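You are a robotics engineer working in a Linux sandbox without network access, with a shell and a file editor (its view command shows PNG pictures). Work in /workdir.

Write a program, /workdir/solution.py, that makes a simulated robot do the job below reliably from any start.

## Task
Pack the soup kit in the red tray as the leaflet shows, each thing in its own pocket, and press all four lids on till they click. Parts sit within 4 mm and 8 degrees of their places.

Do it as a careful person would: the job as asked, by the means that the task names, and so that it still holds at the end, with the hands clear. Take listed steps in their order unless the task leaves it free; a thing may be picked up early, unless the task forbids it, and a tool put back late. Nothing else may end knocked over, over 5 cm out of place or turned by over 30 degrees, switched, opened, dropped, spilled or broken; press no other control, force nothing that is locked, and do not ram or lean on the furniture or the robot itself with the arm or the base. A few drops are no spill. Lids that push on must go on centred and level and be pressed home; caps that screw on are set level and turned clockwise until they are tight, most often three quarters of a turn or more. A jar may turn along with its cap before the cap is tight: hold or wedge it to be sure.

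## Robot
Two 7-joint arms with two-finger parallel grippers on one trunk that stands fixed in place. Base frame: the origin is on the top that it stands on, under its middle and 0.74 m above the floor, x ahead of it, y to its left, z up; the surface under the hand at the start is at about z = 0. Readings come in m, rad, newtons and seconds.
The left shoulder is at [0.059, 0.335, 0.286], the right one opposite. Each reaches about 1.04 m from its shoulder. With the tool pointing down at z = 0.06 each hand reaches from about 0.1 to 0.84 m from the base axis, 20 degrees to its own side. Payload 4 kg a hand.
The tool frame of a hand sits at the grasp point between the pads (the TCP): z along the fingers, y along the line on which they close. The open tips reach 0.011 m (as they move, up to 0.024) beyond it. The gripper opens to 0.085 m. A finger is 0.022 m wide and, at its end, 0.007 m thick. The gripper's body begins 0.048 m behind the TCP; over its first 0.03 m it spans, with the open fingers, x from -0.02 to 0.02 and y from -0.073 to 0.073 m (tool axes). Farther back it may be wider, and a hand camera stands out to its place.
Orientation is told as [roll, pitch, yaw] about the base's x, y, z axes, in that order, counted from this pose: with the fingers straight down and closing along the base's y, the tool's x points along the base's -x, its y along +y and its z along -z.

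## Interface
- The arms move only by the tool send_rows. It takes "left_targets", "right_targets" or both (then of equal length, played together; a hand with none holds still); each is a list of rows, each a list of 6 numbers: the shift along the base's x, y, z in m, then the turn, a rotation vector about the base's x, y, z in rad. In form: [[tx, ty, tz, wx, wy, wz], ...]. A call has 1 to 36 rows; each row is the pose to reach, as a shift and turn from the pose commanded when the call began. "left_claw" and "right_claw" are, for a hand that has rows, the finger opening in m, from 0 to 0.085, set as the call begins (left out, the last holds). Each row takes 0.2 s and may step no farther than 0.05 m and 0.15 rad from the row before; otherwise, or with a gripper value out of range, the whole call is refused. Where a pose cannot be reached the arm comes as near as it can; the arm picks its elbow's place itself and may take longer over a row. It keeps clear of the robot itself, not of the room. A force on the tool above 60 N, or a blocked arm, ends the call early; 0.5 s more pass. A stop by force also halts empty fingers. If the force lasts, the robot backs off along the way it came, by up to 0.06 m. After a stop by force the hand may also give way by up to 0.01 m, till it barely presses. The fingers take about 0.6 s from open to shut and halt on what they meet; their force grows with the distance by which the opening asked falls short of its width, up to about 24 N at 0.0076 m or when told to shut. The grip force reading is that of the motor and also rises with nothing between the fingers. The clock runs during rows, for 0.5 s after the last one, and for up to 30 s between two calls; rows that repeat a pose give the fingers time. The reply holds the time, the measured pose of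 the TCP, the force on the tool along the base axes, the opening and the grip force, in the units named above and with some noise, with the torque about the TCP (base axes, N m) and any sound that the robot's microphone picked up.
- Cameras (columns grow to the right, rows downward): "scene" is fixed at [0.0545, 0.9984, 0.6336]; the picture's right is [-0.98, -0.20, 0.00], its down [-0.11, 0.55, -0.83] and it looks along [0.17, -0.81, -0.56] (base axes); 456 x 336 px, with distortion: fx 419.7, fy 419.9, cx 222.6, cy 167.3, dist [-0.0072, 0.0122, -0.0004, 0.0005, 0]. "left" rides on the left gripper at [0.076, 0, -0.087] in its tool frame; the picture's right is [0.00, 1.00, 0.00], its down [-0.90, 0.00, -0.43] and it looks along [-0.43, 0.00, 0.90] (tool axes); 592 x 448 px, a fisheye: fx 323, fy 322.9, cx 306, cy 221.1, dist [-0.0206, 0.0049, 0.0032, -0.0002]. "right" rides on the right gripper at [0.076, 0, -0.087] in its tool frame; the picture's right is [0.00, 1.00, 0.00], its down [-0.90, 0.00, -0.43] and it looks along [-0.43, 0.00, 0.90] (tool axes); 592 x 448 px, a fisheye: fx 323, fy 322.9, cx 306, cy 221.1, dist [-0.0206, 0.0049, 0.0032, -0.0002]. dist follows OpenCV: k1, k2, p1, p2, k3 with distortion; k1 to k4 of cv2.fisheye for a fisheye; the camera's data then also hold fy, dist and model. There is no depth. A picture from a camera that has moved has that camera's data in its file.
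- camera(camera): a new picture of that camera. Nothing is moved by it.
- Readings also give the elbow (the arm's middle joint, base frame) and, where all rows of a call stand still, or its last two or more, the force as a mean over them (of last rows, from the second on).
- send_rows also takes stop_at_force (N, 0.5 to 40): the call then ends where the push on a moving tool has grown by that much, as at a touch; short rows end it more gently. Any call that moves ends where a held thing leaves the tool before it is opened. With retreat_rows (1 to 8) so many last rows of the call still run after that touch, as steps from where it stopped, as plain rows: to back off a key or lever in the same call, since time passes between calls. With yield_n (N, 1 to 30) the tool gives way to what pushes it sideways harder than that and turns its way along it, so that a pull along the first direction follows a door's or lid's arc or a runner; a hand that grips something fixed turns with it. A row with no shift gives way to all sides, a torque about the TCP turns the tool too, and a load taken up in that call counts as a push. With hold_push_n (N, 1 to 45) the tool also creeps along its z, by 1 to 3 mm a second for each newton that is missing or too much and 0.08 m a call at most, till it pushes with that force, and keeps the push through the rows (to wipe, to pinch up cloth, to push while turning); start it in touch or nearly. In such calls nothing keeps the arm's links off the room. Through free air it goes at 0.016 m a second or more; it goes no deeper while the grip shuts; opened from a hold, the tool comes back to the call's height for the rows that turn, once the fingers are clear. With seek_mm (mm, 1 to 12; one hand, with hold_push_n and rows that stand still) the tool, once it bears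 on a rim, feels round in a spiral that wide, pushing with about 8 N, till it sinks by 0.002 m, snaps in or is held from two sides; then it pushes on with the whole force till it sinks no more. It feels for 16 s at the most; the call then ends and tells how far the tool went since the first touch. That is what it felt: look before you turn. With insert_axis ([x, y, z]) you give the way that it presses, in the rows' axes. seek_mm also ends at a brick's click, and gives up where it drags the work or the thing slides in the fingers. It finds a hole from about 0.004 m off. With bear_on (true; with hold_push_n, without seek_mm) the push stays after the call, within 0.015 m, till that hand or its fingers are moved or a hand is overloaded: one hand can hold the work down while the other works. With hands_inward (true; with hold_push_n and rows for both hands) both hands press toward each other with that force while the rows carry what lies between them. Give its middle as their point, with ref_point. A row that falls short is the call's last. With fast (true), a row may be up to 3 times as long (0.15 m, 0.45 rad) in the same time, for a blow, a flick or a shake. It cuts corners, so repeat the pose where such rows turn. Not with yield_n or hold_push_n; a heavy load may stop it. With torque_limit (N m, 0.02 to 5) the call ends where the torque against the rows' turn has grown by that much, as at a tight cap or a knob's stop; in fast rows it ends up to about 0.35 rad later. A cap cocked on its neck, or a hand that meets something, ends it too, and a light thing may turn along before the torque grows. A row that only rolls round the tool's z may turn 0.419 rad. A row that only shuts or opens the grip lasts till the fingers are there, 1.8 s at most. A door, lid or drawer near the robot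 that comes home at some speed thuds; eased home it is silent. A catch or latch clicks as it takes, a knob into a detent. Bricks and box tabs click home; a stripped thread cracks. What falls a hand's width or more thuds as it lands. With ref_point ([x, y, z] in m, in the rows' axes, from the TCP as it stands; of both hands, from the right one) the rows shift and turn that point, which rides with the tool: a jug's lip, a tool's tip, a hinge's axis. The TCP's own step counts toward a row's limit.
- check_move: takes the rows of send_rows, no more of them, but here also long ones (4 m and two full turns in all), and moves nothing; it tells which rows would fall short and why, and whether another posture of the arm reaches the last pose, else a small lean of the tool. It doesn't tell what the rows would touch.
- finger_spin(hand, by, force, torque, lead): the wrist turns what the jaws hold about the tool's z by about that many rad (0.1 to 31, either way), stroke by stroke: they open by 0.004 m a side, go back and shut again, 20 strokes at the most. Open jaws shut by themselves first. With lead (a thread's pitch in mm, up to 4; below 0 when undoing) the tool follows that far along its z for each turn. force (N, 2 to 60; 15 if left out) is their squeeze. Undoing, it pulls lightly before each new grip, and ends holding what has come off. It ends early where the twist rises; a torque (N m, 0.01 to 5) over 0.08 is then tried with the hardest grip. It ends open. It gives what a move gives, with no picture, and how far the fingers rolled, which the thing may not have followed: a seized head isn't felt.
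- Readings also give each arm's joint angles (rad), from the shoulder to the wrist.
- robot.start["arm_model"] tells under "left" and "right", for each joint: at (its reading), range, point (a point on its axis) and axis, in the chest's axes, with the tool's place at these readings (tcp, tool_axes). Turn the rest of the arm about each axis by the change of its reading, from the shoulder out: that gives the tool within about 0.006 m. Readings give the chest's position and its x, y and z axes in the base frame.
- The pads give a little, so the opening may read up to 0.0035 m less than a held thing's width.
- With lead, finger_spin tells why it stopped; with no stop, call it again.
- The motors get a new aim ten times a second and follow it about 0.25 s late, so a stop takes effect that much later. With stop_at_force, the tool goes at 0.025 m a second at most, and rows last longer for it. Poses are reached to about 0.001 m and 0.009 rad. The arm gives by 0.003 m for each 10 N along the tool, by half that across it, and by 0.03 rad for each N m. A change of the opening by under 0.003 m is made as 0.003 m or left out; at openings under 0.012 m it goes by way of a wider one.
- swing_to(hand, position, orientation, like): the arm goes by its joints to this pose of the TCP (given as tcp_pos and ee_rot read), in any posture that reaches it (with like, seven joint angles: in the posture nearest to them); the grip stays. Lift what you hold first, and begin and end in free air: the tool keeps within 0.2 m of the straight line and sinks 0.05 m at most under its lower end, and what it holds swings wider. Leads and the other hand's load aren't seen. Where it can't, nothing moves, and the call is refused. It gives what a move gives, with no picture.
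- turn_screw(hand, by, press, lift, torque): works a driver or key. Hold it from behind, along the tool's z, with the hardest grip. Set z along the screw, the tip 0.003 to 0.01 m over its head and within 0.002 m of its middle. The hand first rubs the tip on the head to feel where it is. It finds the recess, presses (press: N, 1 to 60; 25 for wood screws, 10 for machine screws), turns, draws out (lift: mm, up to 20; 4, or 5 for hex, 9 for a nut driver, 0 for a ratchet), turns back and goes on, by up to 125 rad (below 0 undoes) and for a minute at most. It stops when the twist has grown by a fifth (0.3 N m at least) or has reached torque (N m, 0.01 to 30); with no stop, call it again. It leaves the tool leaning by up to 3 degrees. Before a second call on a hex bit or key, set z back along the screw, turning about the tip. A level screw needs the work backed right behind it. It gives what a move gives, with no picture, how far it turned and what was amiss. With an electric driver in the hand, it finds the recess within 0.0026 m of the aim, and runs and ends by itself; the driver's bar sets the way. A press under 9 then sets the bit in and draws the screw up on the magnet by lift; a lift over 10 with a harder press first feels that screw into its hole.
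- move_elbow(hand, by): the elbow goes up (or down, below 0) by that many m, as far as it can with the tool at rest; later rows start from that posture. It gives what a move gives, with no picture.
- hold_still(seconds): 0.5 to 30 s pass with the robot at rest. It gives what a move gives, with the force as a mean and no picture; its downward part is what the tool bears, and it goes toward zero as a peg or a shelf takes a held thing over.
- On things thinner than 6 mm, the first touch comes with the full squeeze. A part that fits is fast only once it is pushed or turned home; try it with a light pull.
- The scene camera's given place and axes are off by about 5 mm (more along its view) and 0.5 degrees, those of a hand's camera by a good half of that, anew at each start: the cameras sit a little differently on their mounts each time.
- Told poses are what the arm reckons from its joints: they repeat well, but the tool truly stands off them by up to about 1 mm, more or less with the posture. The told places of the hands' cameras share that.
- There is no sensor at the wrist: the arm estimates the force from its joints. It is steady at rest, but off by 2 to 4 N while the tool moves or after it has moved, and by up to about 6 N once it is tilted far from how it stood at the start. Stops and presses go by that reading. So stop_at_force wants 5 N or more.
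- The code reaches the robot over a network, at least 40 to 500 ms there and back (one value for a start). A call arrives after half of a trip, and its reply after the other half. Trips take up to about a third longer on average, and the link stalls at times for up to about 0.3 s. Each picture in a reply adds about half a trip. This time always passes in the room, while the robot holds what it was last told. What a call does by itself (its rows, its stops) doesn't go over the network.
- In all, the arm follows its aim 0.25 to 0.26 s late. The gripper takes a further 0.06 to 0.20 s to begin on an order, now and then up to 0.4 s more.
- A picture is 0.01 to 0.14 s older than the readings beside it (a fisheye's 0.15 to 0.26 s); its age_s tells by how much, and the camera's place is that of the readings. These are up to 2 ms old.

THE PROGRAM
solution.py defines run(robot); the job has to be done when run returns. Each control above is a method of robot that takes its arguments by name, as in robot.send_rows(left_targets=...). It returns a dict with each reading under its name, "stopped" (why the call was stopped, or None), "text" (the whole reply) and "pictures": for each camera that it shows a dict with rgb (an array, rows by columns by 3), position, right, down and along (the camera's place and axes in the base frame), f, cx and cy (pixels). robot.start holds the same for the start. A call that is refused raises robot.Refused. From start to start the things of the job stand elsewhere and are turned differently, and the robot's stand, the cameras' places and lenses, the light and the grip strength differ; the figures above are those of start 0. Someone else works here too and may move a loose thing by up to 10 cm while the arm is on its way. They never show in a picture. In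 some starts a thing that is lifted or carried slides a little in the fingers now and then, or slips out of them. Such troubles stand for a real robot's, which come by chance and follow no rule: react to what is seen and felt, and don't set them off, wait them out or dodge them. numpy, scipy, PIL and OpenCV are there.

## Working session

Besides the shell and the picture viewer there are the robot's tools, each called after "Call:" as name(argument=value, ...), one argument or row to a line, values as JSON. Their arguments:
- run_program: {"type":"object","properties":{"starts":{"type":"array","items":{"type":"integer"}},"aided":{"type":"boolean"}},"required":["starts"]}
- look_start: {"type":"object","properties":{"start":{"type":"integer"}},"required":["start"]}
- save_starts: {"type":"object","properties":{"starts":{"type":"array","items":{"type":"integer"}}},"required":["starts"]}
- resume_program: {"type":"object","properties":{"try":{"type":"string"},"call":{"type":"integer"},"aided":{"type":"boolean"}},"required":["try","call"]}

Start 0 reads:
t: 0.0
left_tcp_pos: [0.3609, 0.5129, 0.3304]
left_ee_rot: [0.0, 0.0, 0.0]
left_force: [0.0, 0.0, 0.0]
left_torque: [0.0, 0.0, 0.0]
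left_opening: 0.0851
left_finger_force: 0.2
left_joint angles: [-0.143, 0.103, 0.457, 1.684, -0.045, 1.367, -2.534]
left_elbow: [0.1041, 0.3433, 0.7041]
right_tcp_pos: [0.4509, 0.0882, 0.2794]
right_ee_rot: [0.0, 0.0, 0.0]
right_force: [0.0, 0.0, 0.0]
right_torque: [0.0, 0.0, 0.0]
right_opening: 0.0851
right_finger_force: 0.0
right_joint angles: [0.824, 0.665, 0.016, 0.997, -0.009, 1.482, 2.332]
right_elbow: [0.2401, -0.1429, 0.617]
chest position: [0.0002, 0.0001, 0.2858]
chest axes: [[1.0, 0.0004, 0.0], [-0.0004, 1.0, 0.0], [0.0, 0.0, 1.0]]
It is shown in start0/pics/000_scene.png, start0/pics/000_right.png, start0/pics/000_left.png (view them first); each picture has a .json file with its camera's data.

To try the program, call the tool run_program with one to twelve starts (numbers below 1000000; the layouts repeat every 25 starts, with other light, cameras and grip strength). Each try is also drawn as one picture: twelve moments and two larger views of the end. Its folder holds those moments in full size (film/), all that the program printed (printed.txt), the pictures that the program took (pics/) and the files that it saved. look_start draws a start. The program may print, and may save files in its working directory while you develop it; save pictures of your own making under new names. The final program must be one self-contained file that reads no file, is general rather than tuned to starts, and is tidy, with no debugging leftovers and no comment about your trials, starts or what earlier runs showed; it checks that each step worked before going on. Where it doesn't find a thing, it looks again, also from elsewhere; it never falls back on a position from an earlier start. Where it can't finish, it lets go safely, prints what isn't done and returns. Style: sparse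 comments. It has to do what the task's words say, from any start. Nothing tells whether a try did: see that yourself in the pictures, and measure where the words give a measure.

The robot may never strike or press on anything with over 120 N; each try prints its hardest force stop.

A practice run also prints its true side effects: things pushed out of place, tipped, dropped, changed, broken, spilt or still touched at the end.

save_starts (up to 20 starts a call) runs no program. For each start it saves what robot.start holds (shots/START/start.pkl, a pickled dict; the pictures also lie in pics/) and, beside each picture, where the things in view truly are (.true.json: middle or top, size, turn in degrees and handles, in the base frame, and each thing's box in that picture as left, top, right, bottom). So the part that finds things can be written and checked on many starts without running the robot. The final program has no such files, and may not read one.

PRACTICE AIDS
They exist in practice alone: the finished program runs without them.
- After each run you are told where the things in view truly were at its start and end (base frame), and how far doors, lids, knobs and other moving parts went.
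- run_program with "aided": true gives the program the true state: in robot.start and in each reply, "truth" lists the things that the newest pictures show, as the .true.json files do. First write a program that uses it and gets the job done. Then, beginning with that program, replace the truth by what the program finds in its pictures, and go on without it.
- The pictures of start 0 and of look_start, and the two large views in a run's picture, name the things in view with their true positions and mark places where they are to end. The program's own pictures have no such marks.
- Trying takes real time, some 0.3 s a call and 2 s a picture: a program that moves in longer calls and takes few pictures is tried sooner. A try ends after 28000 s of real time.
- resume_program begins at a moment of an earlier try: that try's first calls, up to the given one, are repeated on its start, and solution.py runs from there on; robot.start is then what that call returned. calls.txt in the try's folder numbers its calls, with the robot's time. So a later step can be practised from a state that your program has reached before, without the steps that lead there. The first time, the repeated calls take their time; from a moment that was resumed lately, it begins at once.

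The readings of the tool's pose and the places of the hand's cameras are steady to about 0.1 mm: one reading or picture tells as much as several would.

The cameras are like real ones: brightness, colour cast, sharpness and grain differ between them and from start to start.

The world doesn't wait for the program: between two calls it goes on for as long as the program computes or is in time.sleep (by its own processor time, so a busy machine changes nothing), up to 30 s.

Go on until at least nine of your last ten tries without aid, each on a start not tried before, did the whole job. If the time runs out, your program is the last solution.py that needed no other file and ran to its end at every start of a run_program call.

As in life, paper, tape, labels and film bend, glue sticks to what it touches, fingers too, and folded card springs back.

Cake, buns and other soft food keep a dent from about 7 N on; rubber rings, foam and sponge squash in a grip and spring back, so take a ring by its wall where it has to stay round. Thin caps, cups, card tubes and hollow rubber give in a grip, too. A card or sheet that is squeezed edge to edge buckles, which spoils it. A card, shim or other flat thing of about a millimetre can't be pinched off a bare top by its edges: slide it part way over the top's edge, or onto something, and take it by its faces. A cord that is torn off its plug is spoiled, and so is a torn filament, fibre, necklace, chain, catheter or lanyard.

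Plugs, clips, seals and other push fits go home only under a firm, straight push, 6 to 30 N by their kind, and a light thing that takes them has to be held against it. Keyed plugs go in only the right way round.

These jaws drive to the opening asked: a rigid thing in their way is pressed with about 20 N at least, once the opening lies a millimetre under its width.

```bash
cd /workdir; ls -laR . | head -50; cat start0/pics/*.json; nproc; python3 -V
```

```text
.:
total 16
drwxr-xr-x  4 agent agent 4096 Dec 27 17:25 .
drwxr-xr-x 22 root  root  4096 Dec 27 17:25 ..
drwxr-xr-x  2 agent agent 4096 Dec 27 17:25 pics
drwxr-xr-x  3 agent agent 4096 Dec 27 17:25 start0

./pics:
total 8
drwxr-xr-x 2 agent agent 4096 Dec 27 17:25 .
drwxr-xr-x 4 agent agent 4096 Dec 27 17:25 ..

./start0:
total 12
drwxr-xr-x 3 agent agent 4096 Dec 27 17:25 .
drwxr-xr-x 4 agent agent 4096 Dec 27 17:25 ..
drwxr-xr-x 2 agent agent 4096 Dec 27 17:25 pics

./start0/pics:
total 912
drwxr-xr-x 2 agent agent   4096 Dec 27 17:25 .
drwxr-xr-x 3 agent agent   4096 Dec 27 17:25 ..
-rw-r--r-- 1 agent agent    272 Jan  1  1970 000_left.json
-rw-r--r-- 1 agent agent 355774 Jan  1  1970 000_left.png
-rw-r--r-- 1 agent agent    271 Jan  1  1970 000_right.json
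-rw-r--r-- 1 agent agent 328557 Jan  1  1970 000_right.png
-rw-r--r-- 1 agent agent    277 Jan  1  1970 000_scene.json
-rw-r--r-- 1 agent agent 224186 Jan  1  1970 000_scene.png
{"position": [0.2836, 0.5135, 0.4165], "right": [-0.0008, 1.0, 0.0005], "down": [0.9025, 0.0005, 0.4307], "along": [0.4307, 0.0009, -0.9025], "f": 323.0, "cx": 306.0, "cy": 221.1, "fy": 322.9, "dist": [-0.0206, 0.0049, 0.0032, -0.0002], "model": "fisheye", "age_s": 0.202}{"position": [0.3742, 0.0887, 0.366], "right": [-0.0011, 1.0, -0.0001], "down": [0.9029, 0.001, 0.4297], "along": [0.4297, 0.0003, -0.9029], "f": 323.0, "cx": 306.0, "cy": 221.1, "fy": 322.9, "dist": [-0.0206, 0.0049, 0.0032, -0.0002], "model": "fisheye", "age_s": 0.243}{"position": [0.0545, 0.9984, 0.6336], "right": [-0.9799, -0.1995, 0.0], "down": [-0.1121, 0.5508, -0.8271], "along": [0.165, -0.8105, -0.5621], "f": 419.7, "cx": 222.6, "cy": 167.3, "fy": 419.9, "dist": [-0.0072, 0.0122, -0.0004, 0.0005, 0], "model": "radial", "age_s": 0.082}2
Python 3.13.15
```

View /workdir/start0/pics/000_scene.png

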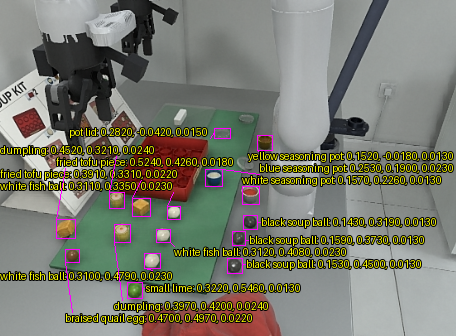

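View /workdir/start0/pics/000_right.png

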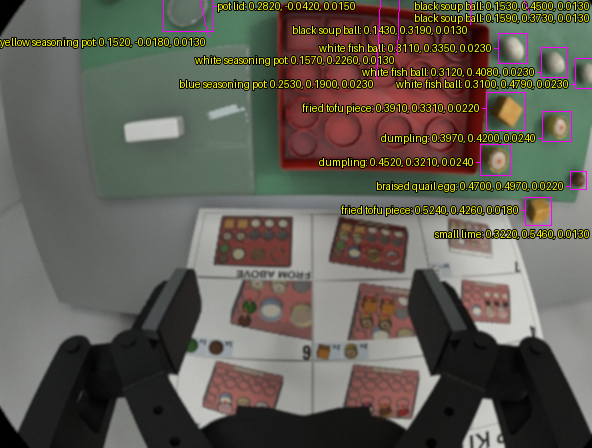

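View /workdir/start0/pics/000_left.png

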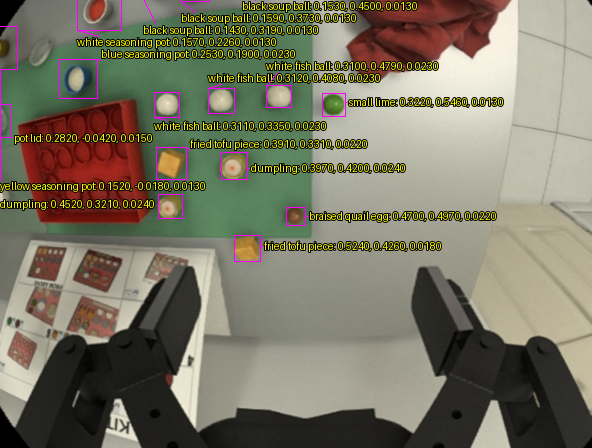

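Call:
save_starts(
  starts=[0,1,2,3,4,5,6,7,8,9,10,11],
)

```text
shots/0: start.pkl, pics/000_scene.true.json, pics/000_right.true.json, pics/000_left.true.json
shots/1: start.pkl, pics/000_scene.true.json, pics/000_right.true.json, pics/000_left.true.json
shots/2: start.pkl, pics/000_scene.true.json, pics/000_right.true.json, pics/000_left.true.json
shots/3: start.pkl, pics/000_scene.true.json, pics/000_right.true.json, pics/000_left.true.json
shots/4: start.pkl, pics/000_scene.true.json, pics/000_right.true.json, pics/000_left.true.json
shots/5: start.pkl, pics/000_scene.true.json, pics/000_right.true.json, pics/000_left.true.json
shots/6: start.pkl, pics/000_scene.true.json, pics/000_right.true.json, pics/000_left.true.json
shots/7: start.pkl, pics/000_scene.true.json, pics/000_right.true.json, pics/000_left.true.json
shots/8: start.pkl, pics/000_scene.true.json, pics/000_right.true.json, pics/000_left.true.json
shots/9: start.pkl, pics/000_scene.true.json, pics/000_right.true.json, pics/000_left.true.json
shots/10: start.pkl, pics/000_scene.true.json, pics/000_right.true.json, pics/000_left.true.json
shots/11: start.pkl, pics/000_scene.true.json, pics/000_right.true.json, pics/000_left.true.json
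```

Call:
look_start(
  start=1,
)

```text
t: 0.0
left_tcp_pos: [0.43, 0.4561, 0.3461]
left_ee_rot: [0.0, 0.0, 0.0]
left_force: [0.0, 0.0, 0.0]
left_torque: [0.0, 0.0, 0.0]
left_opening: 0.0851
left_finger_force: 0.0
left_joint angles: [0.363, 0.237, 0.899, 1.541, -0.185, 1.452, -2.599]
left_elbow: [0.1601, 0.3001, 0.694]
right_tcp_pos: [0.3749, 0.0358, 0.3488]
right_ee_rot: [0.0, 0.0, -0.007]
right_force: [0.0, 0.0, 0.0]
right_torque: [0.0, 0.0, 0.0]
right_opening: 0.0851
right_finger_force: 0.1
right_joint angles: [0.909, 0.41, 0.086, 1.203, -0.035, 1.531, 2.306]
right_elbow: [0.1681, -0.2, 0.6711]
chest position: [-0.0001, -0.0, 0.2858]
chest axes: [[1.0, 0.0, 0.0], [0.0, 1.0, 0.0], [0.0, 0.0, 1.0]]
pictures: runs/002_start1/pics/000_scene.png, runs/002_start1/pics/000_right.png, runs/002_start1/pics/000_left.png
```

```bash
cd /workdir; ls -R shots/0 runs; for c in scene right left; do echo $c; cat shots/0/pics/000_$c.true.json; echo; done; python3 -c "
import pickle
d=pickle.load(open('shots/0/start.pkl','rb'))
for k,v in d.items():
    if k=='pictures':
        for c,p in v.items(): print(c,{a:(b if a!='rgb' else b.shape) for a,b in p.items()})
    else: print(k,v)
"
```

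```text
runs:
002_start1

runs/002_start1:
pics

runs/002_start1/pics:
000_left.json
000_left.png
000_right.json
000_right.png
000_scene.json
000_scene.png

shots/0:
pics
start.pkl

shots/0/pics:
000_left.json
000_left.png
000_left.true.json
000_right.json
000_right.png
000_right.true.json
000_scene.json
000_scene.png
000_scene.true.json
scene
{"time_s": 0.0, "things": [{"name": "black soup ball", "centre": [0.153, 0.45, 0.013], "size": [0.028, 0.028, 0.026], "yaw": -70.0, "tilt": 0, "foot_top_z": [0.0, 0.026], "box": [227, 258, 242, 273]}, {"name": "black soup ball", "centre": [0.159, 0.373, 0.013], "size": [0.028, 0.028, 0.026], "yaw": 104.0, "tilt": 0, "foot_top_z": [0.0, 0.026], "box": [232, 231, 245, 245]}, {"name": "black soup ball", "centre": [0.143, 0.319, 0.013], "size": [0.028, 0.028, 0.026], "yaw": 178.0, "tilt": 0, "foot_top_z": [0.0, 0.026], "box": [243, 215, 257, 229]}, {"name": "white fish ball", "centre": [0.311, 0.335, 0.023], "size": [0.028, 0.028, 0.026], "yaw": -89.0, "tilt": 0, "foot_top_z": [0.01, 0.036], "box": [167, 206, 180, 219]}, {"name": "white fish ball", "centre": [0.312, 0.408, 0.023], "size": [0.028, 0.028, 0.026], "yaw": -78.0, "tilt": 0, "foot_top_z": [0.01, 0.036], "box": [156, 229, 170, 242]}, {"name": "white fish ball", "centre": [0.31, 0.479, 0.023], "size": [0.028, 0.028, 0.026], "yaw": -83.0, "tilt": 0, "foot_top_z": [0.01, 0.036], "box": [144, 253, 160, 268]}, {"name": "fried tofu piece", "centre": [0.391, 0.331, 0.022], "size": [0.03, 0.03, 0.024], "yaw": -115.0, "tilt": 0, "foot_top_z": [0.01, 0.034], "box": [132, 198, 150, 216]}, {"name": "fried tofu piece", "centre": [0.524, 0.426, 0.018], "size": [0.03, 0.03, 0.024], "yaw": 16.0, "tilt": 22, "foot_top_z": [0.0, 0.036], "box": [56, 219, 75, 238]}, {"name": "dumpling", "centre":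 [0.452, 0.321, 0.024], "size": [0.03, 0.03, 0.028], "yaw": 116.0, "tilt": 0, "foot_top_z": [0.01, 0.038], "box": [109, 192, 124, 208]}, {"name": "dumpling", "centre": [0.397, 0.42, 0.024], "size": [0.03, 0.03, 0.028], "yaw": 89.0, "tilt": 0, "foot_top_z": [0.01, 0.038], "box": [114, 224, 130, 242]}, {"name": "small lime", "centre": [0.322, 0.546, 0.013], "size": [0.028, 0.028, 0.026], "yaw": -177.0, "tilt": 108, "foot_top_z": [-0.007, 0.033], "box": [127, 282, 142, 298]}, {"name": "braised quail egg", "centre": [0.47, 0.497, 0.022], "size": [0.024, 0.024, 0.023], "yaw": 121.0, "tilt": 0, "foot_top_z": [0.01, 0.033], "box": [65, 249, 79, 262]}, {"name": "white seasoning pot", "centre": [0.157, 0.226, 0.013], "size": [0.041, 0.041, 0.026], "yaw": 31.0, "tilt": 0, "foot_top_z": [0.0, 0.026], "box": [242, 186, 259, 204]}, {"name": "yellow seasoning pot", "centre": [0.152, -0.018, 0.013], "size": [0.041, 0.041, 0.026], "yaw": -40.0, "tilt": 0, "foot_top_z": [0.0, 0.026], "box": [257, 135, 272, 150]}, {"name": "blue seasoning pot", "centre": [0.253, 0.19, 0.023], "size": [0.041, 0.041, 0.026], "yaw": -120.0, "tilt": 0, "foot_top_z": [0.01, 0.036], "box": [205, 169, 222, 186]}, {"name": "pot lid", "centre": [0.282, -0.042, 0.015], "size": [0.046, 0.046, 0.009], "yaw": -69.0, "tilt": 0, "foot_top_z": [0.01, 0.019], "box": [214, 128, 230, 138]}]}
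right
{"time_s": 0.0, "things": [{"name": "black soup ball", "centre": [0.153, 0.45, 0.013], "size": [0.028, 0.028, 0.026], "yaw": -70.0, "tilt": 0, "foot_top_z": [0.0, 0.026], "box": [550, -52, 587, -15]}, {"name": "black soup ball", "centre": [0.159, 0.373, 0.013], "size": [0.028, 0.028, 0.026], "yaw": 104.0, "tilt": 0, "foot_top_z": [0.0, 0.026], "box": [510, -67, 548, -32]}, {"name": "black soup ball", "centre": [0.143, 0.319, 0.013], "size": [0.028, 0.028, 0.026], "yaw": 178.0, "tilt": 0, "foot_top_z": [0.0, 0.026], "box": [474, -89, 513, -56]}, {"name": "white fish ball", "centre": [0.311, 0.335, 0.023], "size": [0.028, 0.028, 0.026], "yaw": -89.0, "tilt": 0, "foot_top_z": [0.01, 0.036], "box": [498, 33, 527, 63]}, {"name": "white fish ball", "centre": [0.312, 0.408, 0.023], "size": [0.028, 0.028, 0.026], "yaw": -78.0, "tilt": 0, "foot_top_z": [0.01, 0.036], "box": [541, 47, 567, 77]}, {"name": "white fish ball", "centre": [0.31, 0.479, 0.023], "size": [0.028, 0.028, 0.026], "yaw": -83.0, "tilt": 0, "foot_top_z": [0.01, 0.036], "box": [575, 58, 600, 88]}, {"name": "fried tofu piece", "centre": [0.391, 0.331, 0.022], "size": [0.03, 0.03, 0.024], "yaw": -115.0, "tilt": 0, "foot_top_z": [0.01, 0.034], "box": [486, 92, 525, 130]}, {"name": "fried tofu piece", "centre": [0.524, 0.426, 0.018], "size": [0.03, 0.03, 0.024], "yaw": 16.0, "tilt": 22, "foot_top_z": [0.0, 0.036], "box": [525, 197, 551, 225]}, {"name": "dumpling", "centre": [0.452, 0.321, 0.024], "size": [0.03, 0.03, 0.028], "yaw": 116.0, "tilt": 0, "foot_top_z": [0.01, 0.038], "box": [480, 144, 510, 175]}, {"name": "dumpling", "centre": [0.397, 0.42, 0.024], "size": [0.03, 0.03, 0.028], "yaw": 89.0, "tilt": 0, "foot_top_z": [0.01, 0.038], "box": [542, 111, 571, 141]}, {"name": "small lime", "centre": [0.322, 0.546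, 0.013], "size": [0.028, 0.028, 0.026], "yaw": -177.0, "tilt": 108, "foot_top_z": [-0.007, 0.033], "box": [596, 76, 618, 103]}, {"name": "braised quail egg", "centre": [0.47, 0.497, 0.022], "size": [0.024, 0.024, 0.023], "yaw": 121.0, "tilt": 0, "foot_top_z": [0.01, 0.033], "box": [570, 171, 586, 189]}, {"name": "white seasoning pot", "centre": [0.157, 0.226, 0.013], "size": [0.041, 0.041, 0.026], "yaw": 31.0, "tilt": 0, "foot_top_z": [0.0, 0.026], "box": [401, -106, 457, -60]}, {"name": "yellow seasoning pot", "centre": [0.152, -0.018, 0.013], "size": [0.041, 0.041, 0.026], "yaw": -40.0, "tilt": 0, "foot_top_z": [0.0, 0.026], "box": [183, -112, 236, -70]}, {"name": "blue seasoning pot", "centre": [0.253, 0.19, 0.023], "size": [0.041, 0.041, 0.026], "yaw": -120.0, "tilt": 0, "foot_top_z": [0.01, 0.036], "box": [380, -45, 430, -1]}, {"name": "pot lid", "centre": [0.282, -0.042, 0.015], "size": [0.046, 0.046, 0.009], "yaw": -69.0, "tilt": 0, "foot_top_z": [0.01, 0.019], "box": [163, -16, 213, 31]}]}
left
{"time_s": 0.0, "things": [{"name": "black soup ball", "centre": [0.153, 0.45, 0.013], "size": [0.028, 0.028, 0.026], "yaw": -70.0, "tilt": 0, "foot_top_z": [0.0, 0.026], "box": [242, -33, 268, -11]}, {"name": "black soup ball", "centre": [0.159, 0.373, 0.013], "size": [0.028, 0.028, 0.026], "yaw": 104.0, "tilt": 0, "foot_top_z": [0.0, 0.026], "box": [181, -24, 209, 1]}, {"name": "black soup ball", "centre": [0.143, 0.319, 0.013], "size": [0.028, 0.028, 0.026], "yaw": 178.0, "tilt": 0, "foot_top_z": [0.0, 0.026], "box": [143, -28, 170, -1]}, {"name": "white fish ball", "centre": [0.311, 0.335, 0.023], "size": [0.028, 0.028, 0.026], "yaw": -89.0, "tilt": 0, "foot_top_z": [0.01, 0.036], "box": [154, 92, 179, 117]}, {"name": "white fish ball", "centre": [0.312, 0.408, 0.023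], "size": [0.028, 0.028, 0.026], "yaw": -78.0, "tilt": 0, "foot_top_z": [0.01, 0.036], "box": [208, 88, 234, 113]}, {"name": "white fish ball", "centre": [0.31, 0.479, 0.023], "size": [0.028, 0.028, 0.026], "yaw": -83.0, "tilt": 0, "foot_top_z": [0.01, 0.036], "box": [266, 85, 291, 107]}, {"name": "fried tofu piece", "centre": [0.391, 0.331, 0.022], "size": [0.03, 0.03, 0.024], "yaw": -115.0, "tilt": 0, "foot_top_z": [0.01, 0.034], "box": [156, 147, 186, 179]}, {"name": "fried tofu piece", "centre": [0.524, 0.426, 0.018], "size": [0.03, 0.03, 0.024], "yaw": 16.0, "tilt": 22, "foot_top_z": [0.0, 0.036], "box": [234, 235, 260, 261]}, {"name": "dumpling", "centre": [0.452, 0.321, 0.024], "size": [0.03, 0.03, 0.028], "yaw": 116.0, "tilt": 0, "foot_top_z": [0.01, 0.038], "box": [158, 194, 182, 218]}, {"name": "dumpling", "centre": [0.397, 0.42, 0.024], "size": [0.03, 0.03, 0.028], "yaw": 89.0, "tilt": 0, "foot_top_z": [0.01, 0.038], "box": [221, 152, 247, 179]}, {"name": "small lime", "centre": [0.322, 0.546, 0.013], "size": [0.028, 0.028, 0.026], "yaw": -177.0, "tilt": 108, "foot_top_z": [-0.007, 0.033], "box": [322, 93, 345, 116]}, {"name": "braised quail egg", "centre": [0.47, 0.497, 0.022], "size": [0.024, 0.024, 0.023], "yaw": 121.0, "tilt": 0, "foot_top_z": [0.01, 0.033], "box": [286, 207, 305, 225]}, {"name": "white seasoning pot", "centre": [0.157, 0.226, 0.013], "size": [0.041, 0.041, 0.026], "yaw": 31.0, "tilt": 0, "foot_top_z": [0.0, 0.026], "box": [77, -13, 121, 30]}, {"name": "yellow seasoning pot", "centre": [0.152, -0.018, 0.013], "size": [0.041, 0.041, 0.026], "yaw": -40.0, "tilt": 0, "foot_top_z": [0.0, 0.026], "box": [-18, 26, 17, 69]}, {"name": "blue seasoning pot", "centre": [0.253, 0.19, 0.023], "size": [0.041, 0.041, 0.026], "yaw": -120.0, "tilt": 0, "foot_top_z":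 [0.01, 0.036], "box": [59, 59, 97, 98]}, {"name": "pot lid", "centre": [0.282, -0.042, 0.015], "size": [0.046, 0.046, 0.009], "yaw": -69.0, "tilt": 0, "foot_top_z": [0.01, 0.019], "box": [-13, 104, 10, 137]}]}
stopped None
text t: 0.0
left_tcp_pos: [0.3609, 0.5129, 0.3304]
left_ee_rot: [0.0, 0.0, 0.0]
left_force: [0.0, 0.0, 0.0]
left_torque: [0.0, 0.0, 0.0]
left_opening: 0.0851
left_finger_force: 0.2
left_joint angles: [-0.143, 0.103, 0.457, 1.684, -0.045, 1.367, -2.534]
left_elbow: [0.1041, 0.3433, 0.7041]
right_tcp_pos: [0.4509, 0.0882, 0.2794]
right_ee_rot: [0.0, 0.0, 0.0]
right_force: [0.0, 0.0, 0.0]
right_torque: [0.0, 0.0, 0.0]
right_opening: 0.0851
right_finger_force: 0.0
right_joint angles: [0.824, 0.665, 0.016, 0.997, -0.009, 1.482, 2.332]
right_elbow: [0.2401, -0.1429, 0.617]
chest position: [0.0002, 0.0001, 0.2858]
chest axes: [[1.0, 0.0004, 0.0], [-0.0004, 1.0, 0.0], [0.0, 0.0, 1.0]]
t 0.0
left_tcp_pos [0.3609, 0.5129, 0.3304]
left_ee_rot [0.0, 0.0, 0.0]
left_force [0.0, 0.0, 0.0]
left_torque [0.0, 0.0, 0.0]
left_opening 0.0851
left_finger_force 0.2
left_joint angles [-0.143, 0.103, 0.457, 1.684, -0.045, 1.367, -2.534]
left_elbow [0.1041, 0.3433, 0.7041]
right_tcp_pos [0.4509, 0.0882, 0.2794]
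right_ee_rot [0.0, 0.0, 0.0]
right_force [0.0, 0.0, 0.0]
right_torque [0.0, 0.0, 0.0]
right_opening 0.0851
right_finger_force 0.0
right_joint angles [0.824, 0.665, 0.016, 0.997, -0.009, 1.482, 2.332]
right_elbow [0.2401, -0.1429, 0.617]
chest position [0.0002, 0.0001, 0.2858]
chest axes [[1.0, 0.0004, 0.0], [-0.0004, 1.0, 0.0], [0.0, 0.0, 1.0]]
scene {'position': array([0.0545, 0.9984, 0.6336]), 'right': array([-0.9799, -0.1995,  0.    ]), 'down': array([-0.1121,  0.5508, -0.8271]), 'along': array([ 0.165 , -0.8105, -0.5621]), 'f': 419.7, 'cx': 222.6, 'cy': 167.3, 'fy': 419.9, 'dist': array([-0.0072,  0.0122, -0.0004,  0.0005,  0.    ]), 'model': 'radial', 'age_s': 0.082, 'rgb': (336, 456, 3)}
right {'position': array([0.3742, 0.0887, 0.366 ]), 'right': array([-1.1e-03,  1.0e+00, -1.0e-04]), 'down': array([0.9029, 0.001 , 0.4297]), 'along': array([ 4.297e-01,  3.000e-04, -9.029e-01]), 'f': 323.0, 'cx': 306.0, 'cy': 221.1, 'fy': 322.9, 'dist': array([-0.0206,  0.0049,  0.0032, -0.0002]), 'model': 'fisheye', 'age_s': 0.243, 'rgb': (448, 592, 3)}
left {'position': array([0.2836, 0.5135, 0.4165]), 'right': array([-8.e-04,  1.e+00,  5.e-04]), 'down': array([9.025e-01, 5.000e-04, 4.307e-01]), 'along': array([ 4.307e-01,  9.000e-04, -9.025e-01]), 'f': 323.0, 'cx': 306.0, 'cy': 221.1, 'fy': 322.9, 'dist': array([-0.0206,  0.0049,  0.0032, -0.0002]), 'model': 'fisheye', 'age_s': 0.202, 'rgb': (448, 592, 3)}
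arm_model {'left': {'at': [-0.14277, 0.10228, 0.45763, 1.68337, -0.0459, 1.36642, -2.53387], 'range': [[-3.05433, 3.05433], [-2.19911, 2.19911], [-3.05433, 3.05433], [0.03491, 2.53073], [-3.05433, 3.05433], [-2.04204, 2.04204], [-3.05433, 3.05433]], 'point': [[0.06, 0.33, -0.1283], [0.0592, 0.3353, 0.0], [0.0796, 0.3447, 0.2093], [0.1044, 0.3425, 0.4183], [0.2756, 0.4538, 0.3758], [0.3608, 0.5128, 0.3543], [0.361, 0.5127, 0.1868]], 'axis': [[0.0, 0.0, -1.0], [-0.1423, 0.9898, 0.0], [0.1011, 0.0145, 0.9948], [-0.5627, 0.8254, 0.0451], [0.8039, 0.5591, -0.2028], [-0.571, 0.821, 0.0002], [0.0001, 0.0003, -1.0]], 'slides': [False, False, False, False, False, False, False], 'tcp': [0.361, 0.5128, 0.0448], 'tool_axes': [[-1.0, 0.0001, -0.0001], [0.0001, 1.0, 0.0003], [0.0001, 0.0003, -1.0]]}, 'right': {'at': [0.8231, 0.66427, 0.01484, 0.99606, -0.00925, 1.48248, 2.33124], 'range': [[-3.05433, 3.05433], [-2.19911, 2.19911], [-3.05433, 3.05433], [0.03491, 2.53073], [-3.05433, 3.05433], [-2.04204, 2.04204], [-3.05433, 3.05433]], 'point': [[0.06, -0.33, -0.1283], [0.0639, -0.3337, 0.0], [0.1568, -0.2429, 0.1657], [0.2403, -0.1434, 0.3313], [0.3788, 0.0114, 0.3126], [0.4513, 0.088, 0.3032], [0.4511, 0.088, 0.1357]], 'axis': [[0.0, 0.0, 1.0], [-0.7333, 0.6799, 0.0], [-0.4191, -0.452, -0.7874], [-0.7253, 0.6884, -0.0091], [-0.6863, -0.7218, 0.0893], [-0.7247, 0.689, 0.0], [0.0008, 0.0008, 1.0]], 'slides': [False, False, False, False, False, False, False], 'tcp': [0.451, 0.0879, -0.0063], 'tool_axes': [[-1.0, -0.0004, 0.0008], [-0.0004, 1.0, -0.0008], [-0.0008, -0.0008, -1.0]]}}
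```

View /workdir/runs/002_start1/pics/000_scene.png

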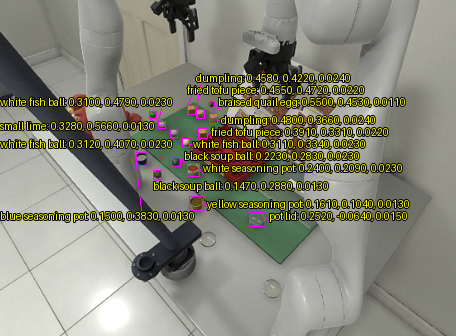

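```bash
cd /workdir; mkdir -p tmp; cat > tmp/mont.py <<'E'
import pickle,sys,numpy as np,cv2
def mont(starts,out):
    rows=[]
    for s in starts:
        d=pickle.load(open(f'shots/{s}/start.pkl','rb'))
        ims=[]
        for c in ('scene','right','left'):
            im=d['pictures'][c]['rgb']
            im=cv2.resize(im,(592,448))
            ims.append(im)
        r=np.hstack(ims).copy()
        cv2.putText(r,str(s),(5,30),0,1,(255,255,0),2)
        rows.append(r)
    cv2.imwrite(out,np.vstack(rows)[:,:,::-1])
mont([0,1,2],'tmp/m0.png');mont([3,4,5],'tmp/m1.png');mont([6,7,8],'tmp/m2.png');mont([9,10,11],'tmp/m3.png')
E
python3 tmp/mont.py
```

```text
(no output)
```

View /workdir/tmp/m0.png

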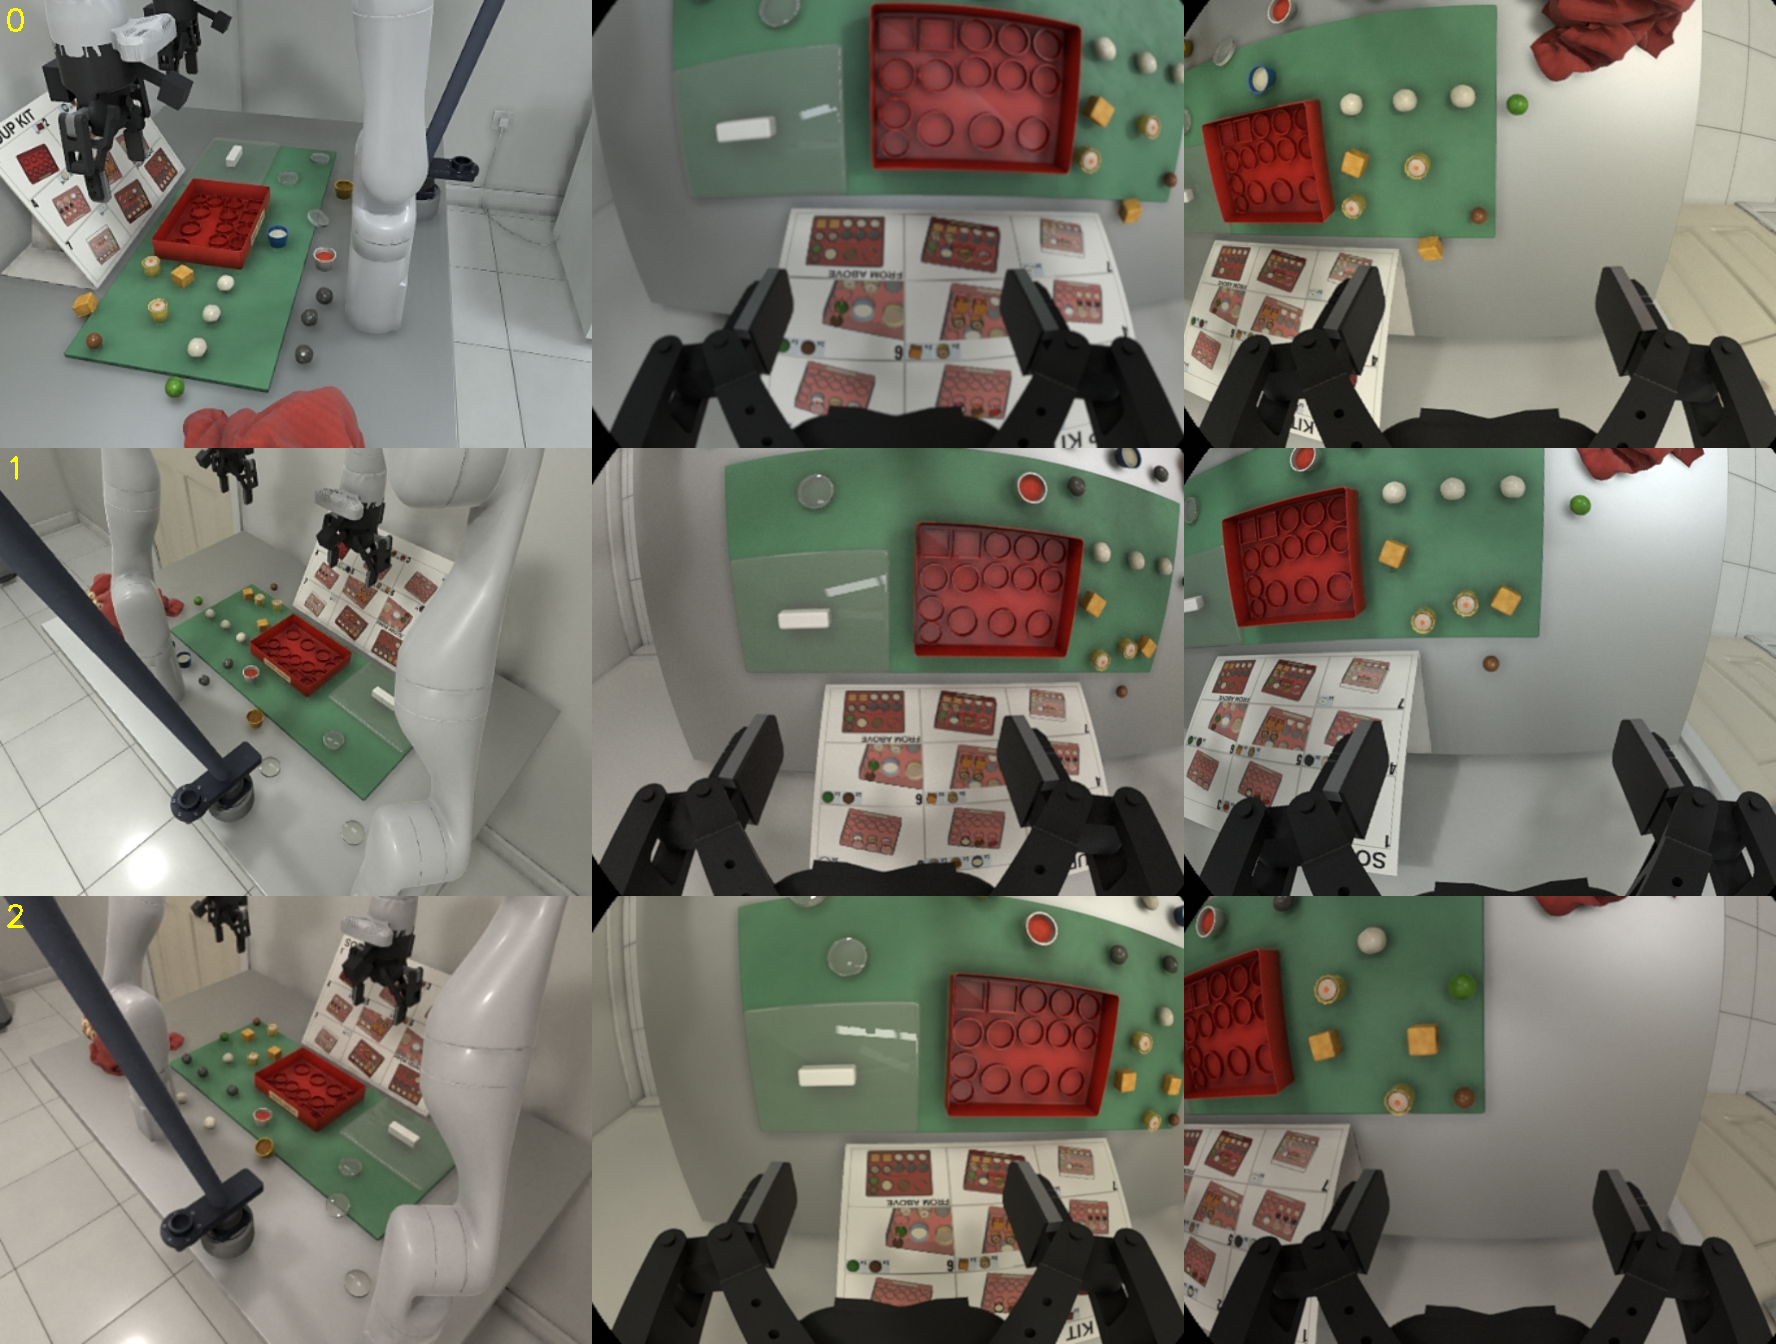

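View /workdir/tmp/m1.png

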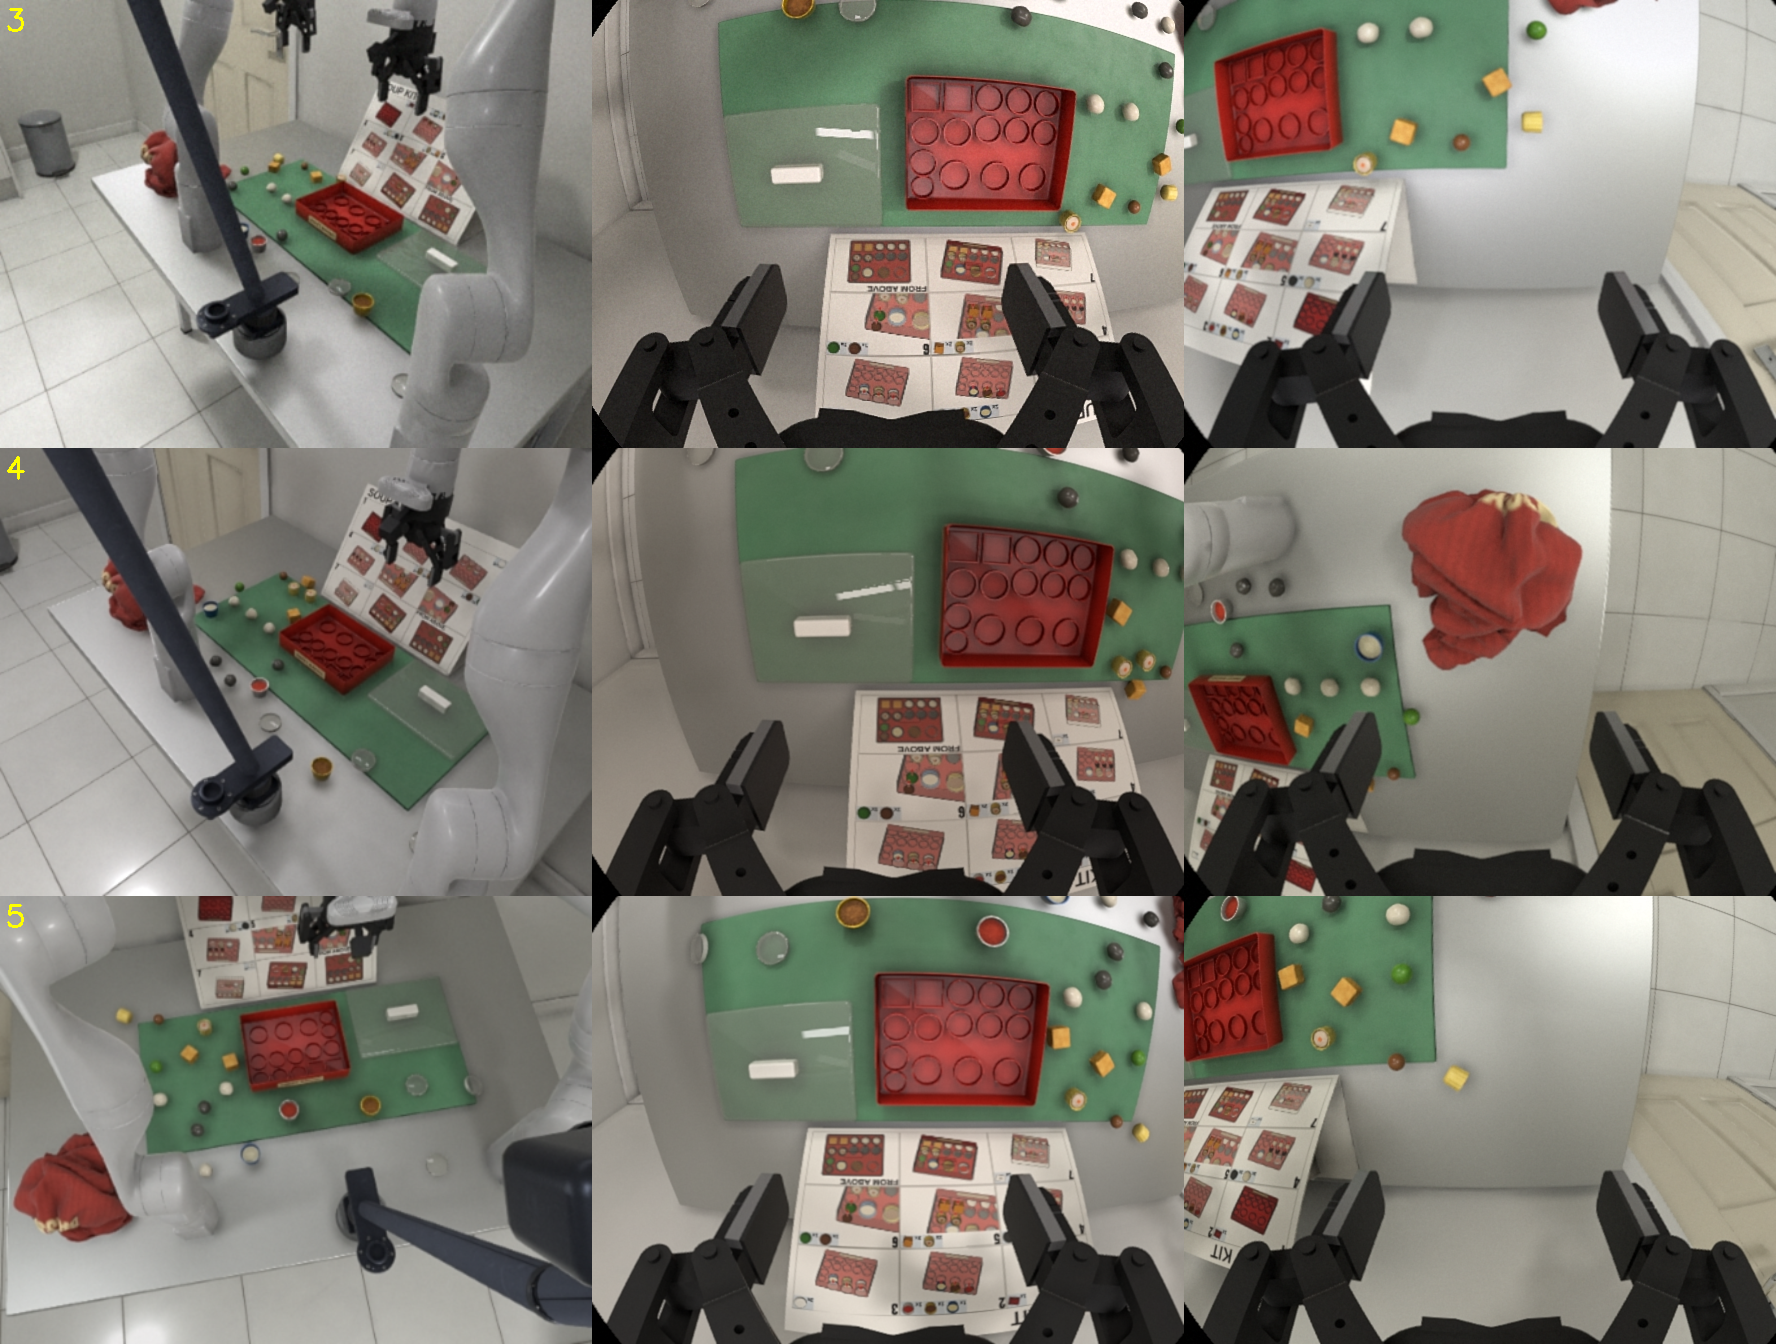

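Call:
save_starts(
  starts=[12,13,14,15,16,17,18,19,20,21,22,23,24,25,26,27],
)

```text
shots/12: start.pkl, pics/000_scene.true.json, pics/000_right.true.json, pics/000_left.true.json
shots/13: start.pkl, pics/000_scene.true.json, pics/000_right.true.json, pics/000_left.true.json
shots/14: start.pkl, pics/000_scene.true.json, pics/000_right.true.json, pics/000_left.true.json
shots/15: start.pkl, pics/000_scene.true.json, pics/000_right.true.json, pics/000_left.true.json
shots/16: start.pkl, pics/000_scene.true.json, pics/000_right.true.json, pics/000_left.true.json
shots/17: start.pkl, pics/000_scene.true.json, pics/000_right.true.json, pics/000_left.true.json
shots/18: start.pkl, pics/000_scene.true.json, pics/000_right.true.json, pics/000_left.true.json
shots/19: start.pkl, pics/000_scene.true.json, pics/000_right.true.json, pics/000_left.true.json
shots/20: start.pkl, pics/000_scene.true.json, pics/000_right.true.json, pics/000_left.true.json
shots/21: start.pkl, pics/000_scene.true.json, pics/000_right.true.json, pics/000_left.true.json
shots/22: start.pkl, pics/000_scene.true.json, pics/000_right.true.json, pics/000_left.true.json
shots/23: start.pkl, pics/000_scene.true.json, pics/000_right.true.json, pics/000_left.true.json
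shots/24: start.pkl, pics/000_scene.true.json, pics/000_right.true.json, pics/000_left.true.json
shots/25: start.pkl, pics/000_scene.true.json, pics/000_right.true.json, pics/000_left.true.json
shots/26: start.pkl, pics/000_scene.true.json, pics/000_right.true.json, pics/000_left.true.json
shots/27: start.pkl, pics/000_scene.true.json, pics/000_right.true.json, pics/000_left.true.json
```

```bash
cd /workdir; cat > tmp/tab.py <<'E'
import json,sys
def things(s):
    T={}
    for c in ('scene','right','left'):
        for t in json.load(open(f'shots/{s}/pics/000_{c}.true.json'))['things']:
            T[(t['name'],tuple(t['centre']))]=t
    return list(T.values())
if __name__=='__main__':
    import collections
    N=collections.defaultdict(list)
    for s in range(25):
        for t in things(s): N[t['name']].append((s,t))
    for n,l in N.items():
        import numpy as np
        c=np.array([t['centre'] for s,t in l])
        print(n,len(l),c.min(0),c.max(0),set(tuple(t['size']) for s,t in l), set(k for s,t in l for k in t))
        print('   tilted:',[(s,t['centre'],t['tilt']) for s,t in l if t['tilt']>2])
E
python3 tmp/tab.py
```

```text
black soup ball 75 [0.132 0.171 0.013] [0.314 0.509 0.023] {(0.028, 0.028, 0.026)} {'box', 'centre', 'size', 'foot_top_z', 'tilt', 'name', 'yaw'}
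   tilted: [(18, [0.174, 0.201, 0.013], 52)]
white fish ball 75 [0.131 0.086 0.013] [0.312 0.509 0.023] {(0.028, 0.028, 0.026)} {'box', 'centre', 'size', 'foot_top_z', 'tilt', 'name', 'yaw'}
   tilted: []
fried tofu piece 50 [0.361 0.194 0.017] [0.525 0.534 0.022] {(0.03, 0.03, 0.024)} {'box', 'centre', 'size', 'foot_top_z', 'tilt', 'name', 'yaw'}
   tilted: [(0, [0.524, 0.426, 0.018], 22), (4, [0.525, 0.42, 0.018], 27), (13, [0.524, 0.415, 0.018], 20), (21, [0.503, 0.534, 0.017], 26)]
dumpling 50 [0.358 0.18  0.014] [0.545 0.556 0.024] {(0.03, 0.03, 0.028)} {'box', 'centre', 'size', 'foot_top_z', 'tilt', 'name', 'yaw'}
   tilted: [(3, [0.443, 0.553, 0.014], 88), (5, [0.532, 0.447, 0.014], 88), (8, [0.537, 0.304, 0.015], 88), (11, [0.478, 0.556, 0.015], 88), (15, [0.515, 0.501, 0.014], 88), (18, [0.446, 0.454, 0.014], 88), (19, [0.462, 0.455, 0.014], 88), (21, [0.545, 0.464, 0.014], 88), (22, [0.479, 0.455, 0.014], 88)]
small lime 25 [0.154 0.299 0.013] [0.39  0.592 0.023] {(0.028, 0.028, 0.026)} {'box', 'centre', 'size', 'foot_top_z', 'tilt', 'name', 'yaw'}
   tilted: [(0, [0.322, 0.546, 0.013], 108), (1, [0.328, 0.566, 0.013], 143), (3, [0.316, 0.556, 0.013], 108), (4, [0.369, 0.534, 0.013], 44), (9, [0.348, 0.592, 0.013], 76), (21, [0.313, 0.553, 0.013], 108)]
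braised quail egg 25 [0.415 0.291 0.011] [0.574 0.583 0.022] {(0.024, 0.024, 0.023)} {'box', 'centre', 'size', 'foot_top_z', 'tilt', 'name', 'yaw'}
   tilted: [(1, [0.55, 0.453, 0.011], 142), (6, [0.561, 0.527, 0.012], 45), (7, [0.474, 0.583, 0.012], 45), (9, [0.574, 0.419, 0.012], 45), (10, [0.561, 0.509, 0.011], 142), (14, [0.543, 0.519, 0.011], 107), (15, [0.436, 0.501, 0.011], 107), (22, [0.529, 0.313, 0.011], 76), (23, [0.483, 0.571, 0.011], 107)]
white seasoning pot 25 [0.132 0.02  0.013] [0.255 0.421 0.023] {(0.041, 0.041, 0.026)} {'box', 'centre', 'size', 'foot_top_z', 'tilt', 'name', 'yaw'}
   tilted: []
yellow seasoning pot 25 [ 0.131 -0.171  0.013] [0.221 0.165 0.023] {(0.041, 0.041, 0.026)} {'box', 'centre', 'size', 'foot_top_z', 'tilt', 'name', 'yaw'}
   tilted: [(2, [0.179, 0.098, 0.018], 24), (21, [0.179, -0.078, 0.018], 24), (24, [0.179, -0.036, 0.018], 24)]
blue seasoning pot 25 [0.138 0.166 0.013] [0.306 0.491 0.023] {(0.041, 0.041, 0.026)} {'box', 'centre', 'size', 'foot_top_z', 'tilt', 'name', 'yaw'}
   tilted: [(9, [0.183, 0.264, 0.02], 32), (16, [0.181, 0.239, 0.019], 27)]
pot lid 25 [ 0.076 -0.181  0.005] [0.282 0.147 0.015] {(0.046, 0.046, 0.009)} {'box', 'centre', 'size', 'foot_top_z', 'tilt', 'name', 'yaw'}
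   tilted: [(6, [0.178, -0.025, 0.011], 16), (8, [0.184, -0.1, 0.012], 20), (10, [0.188, -0.007, 0.013], 23), (19, [0.178, 0.023, 0.011], 16)]
```

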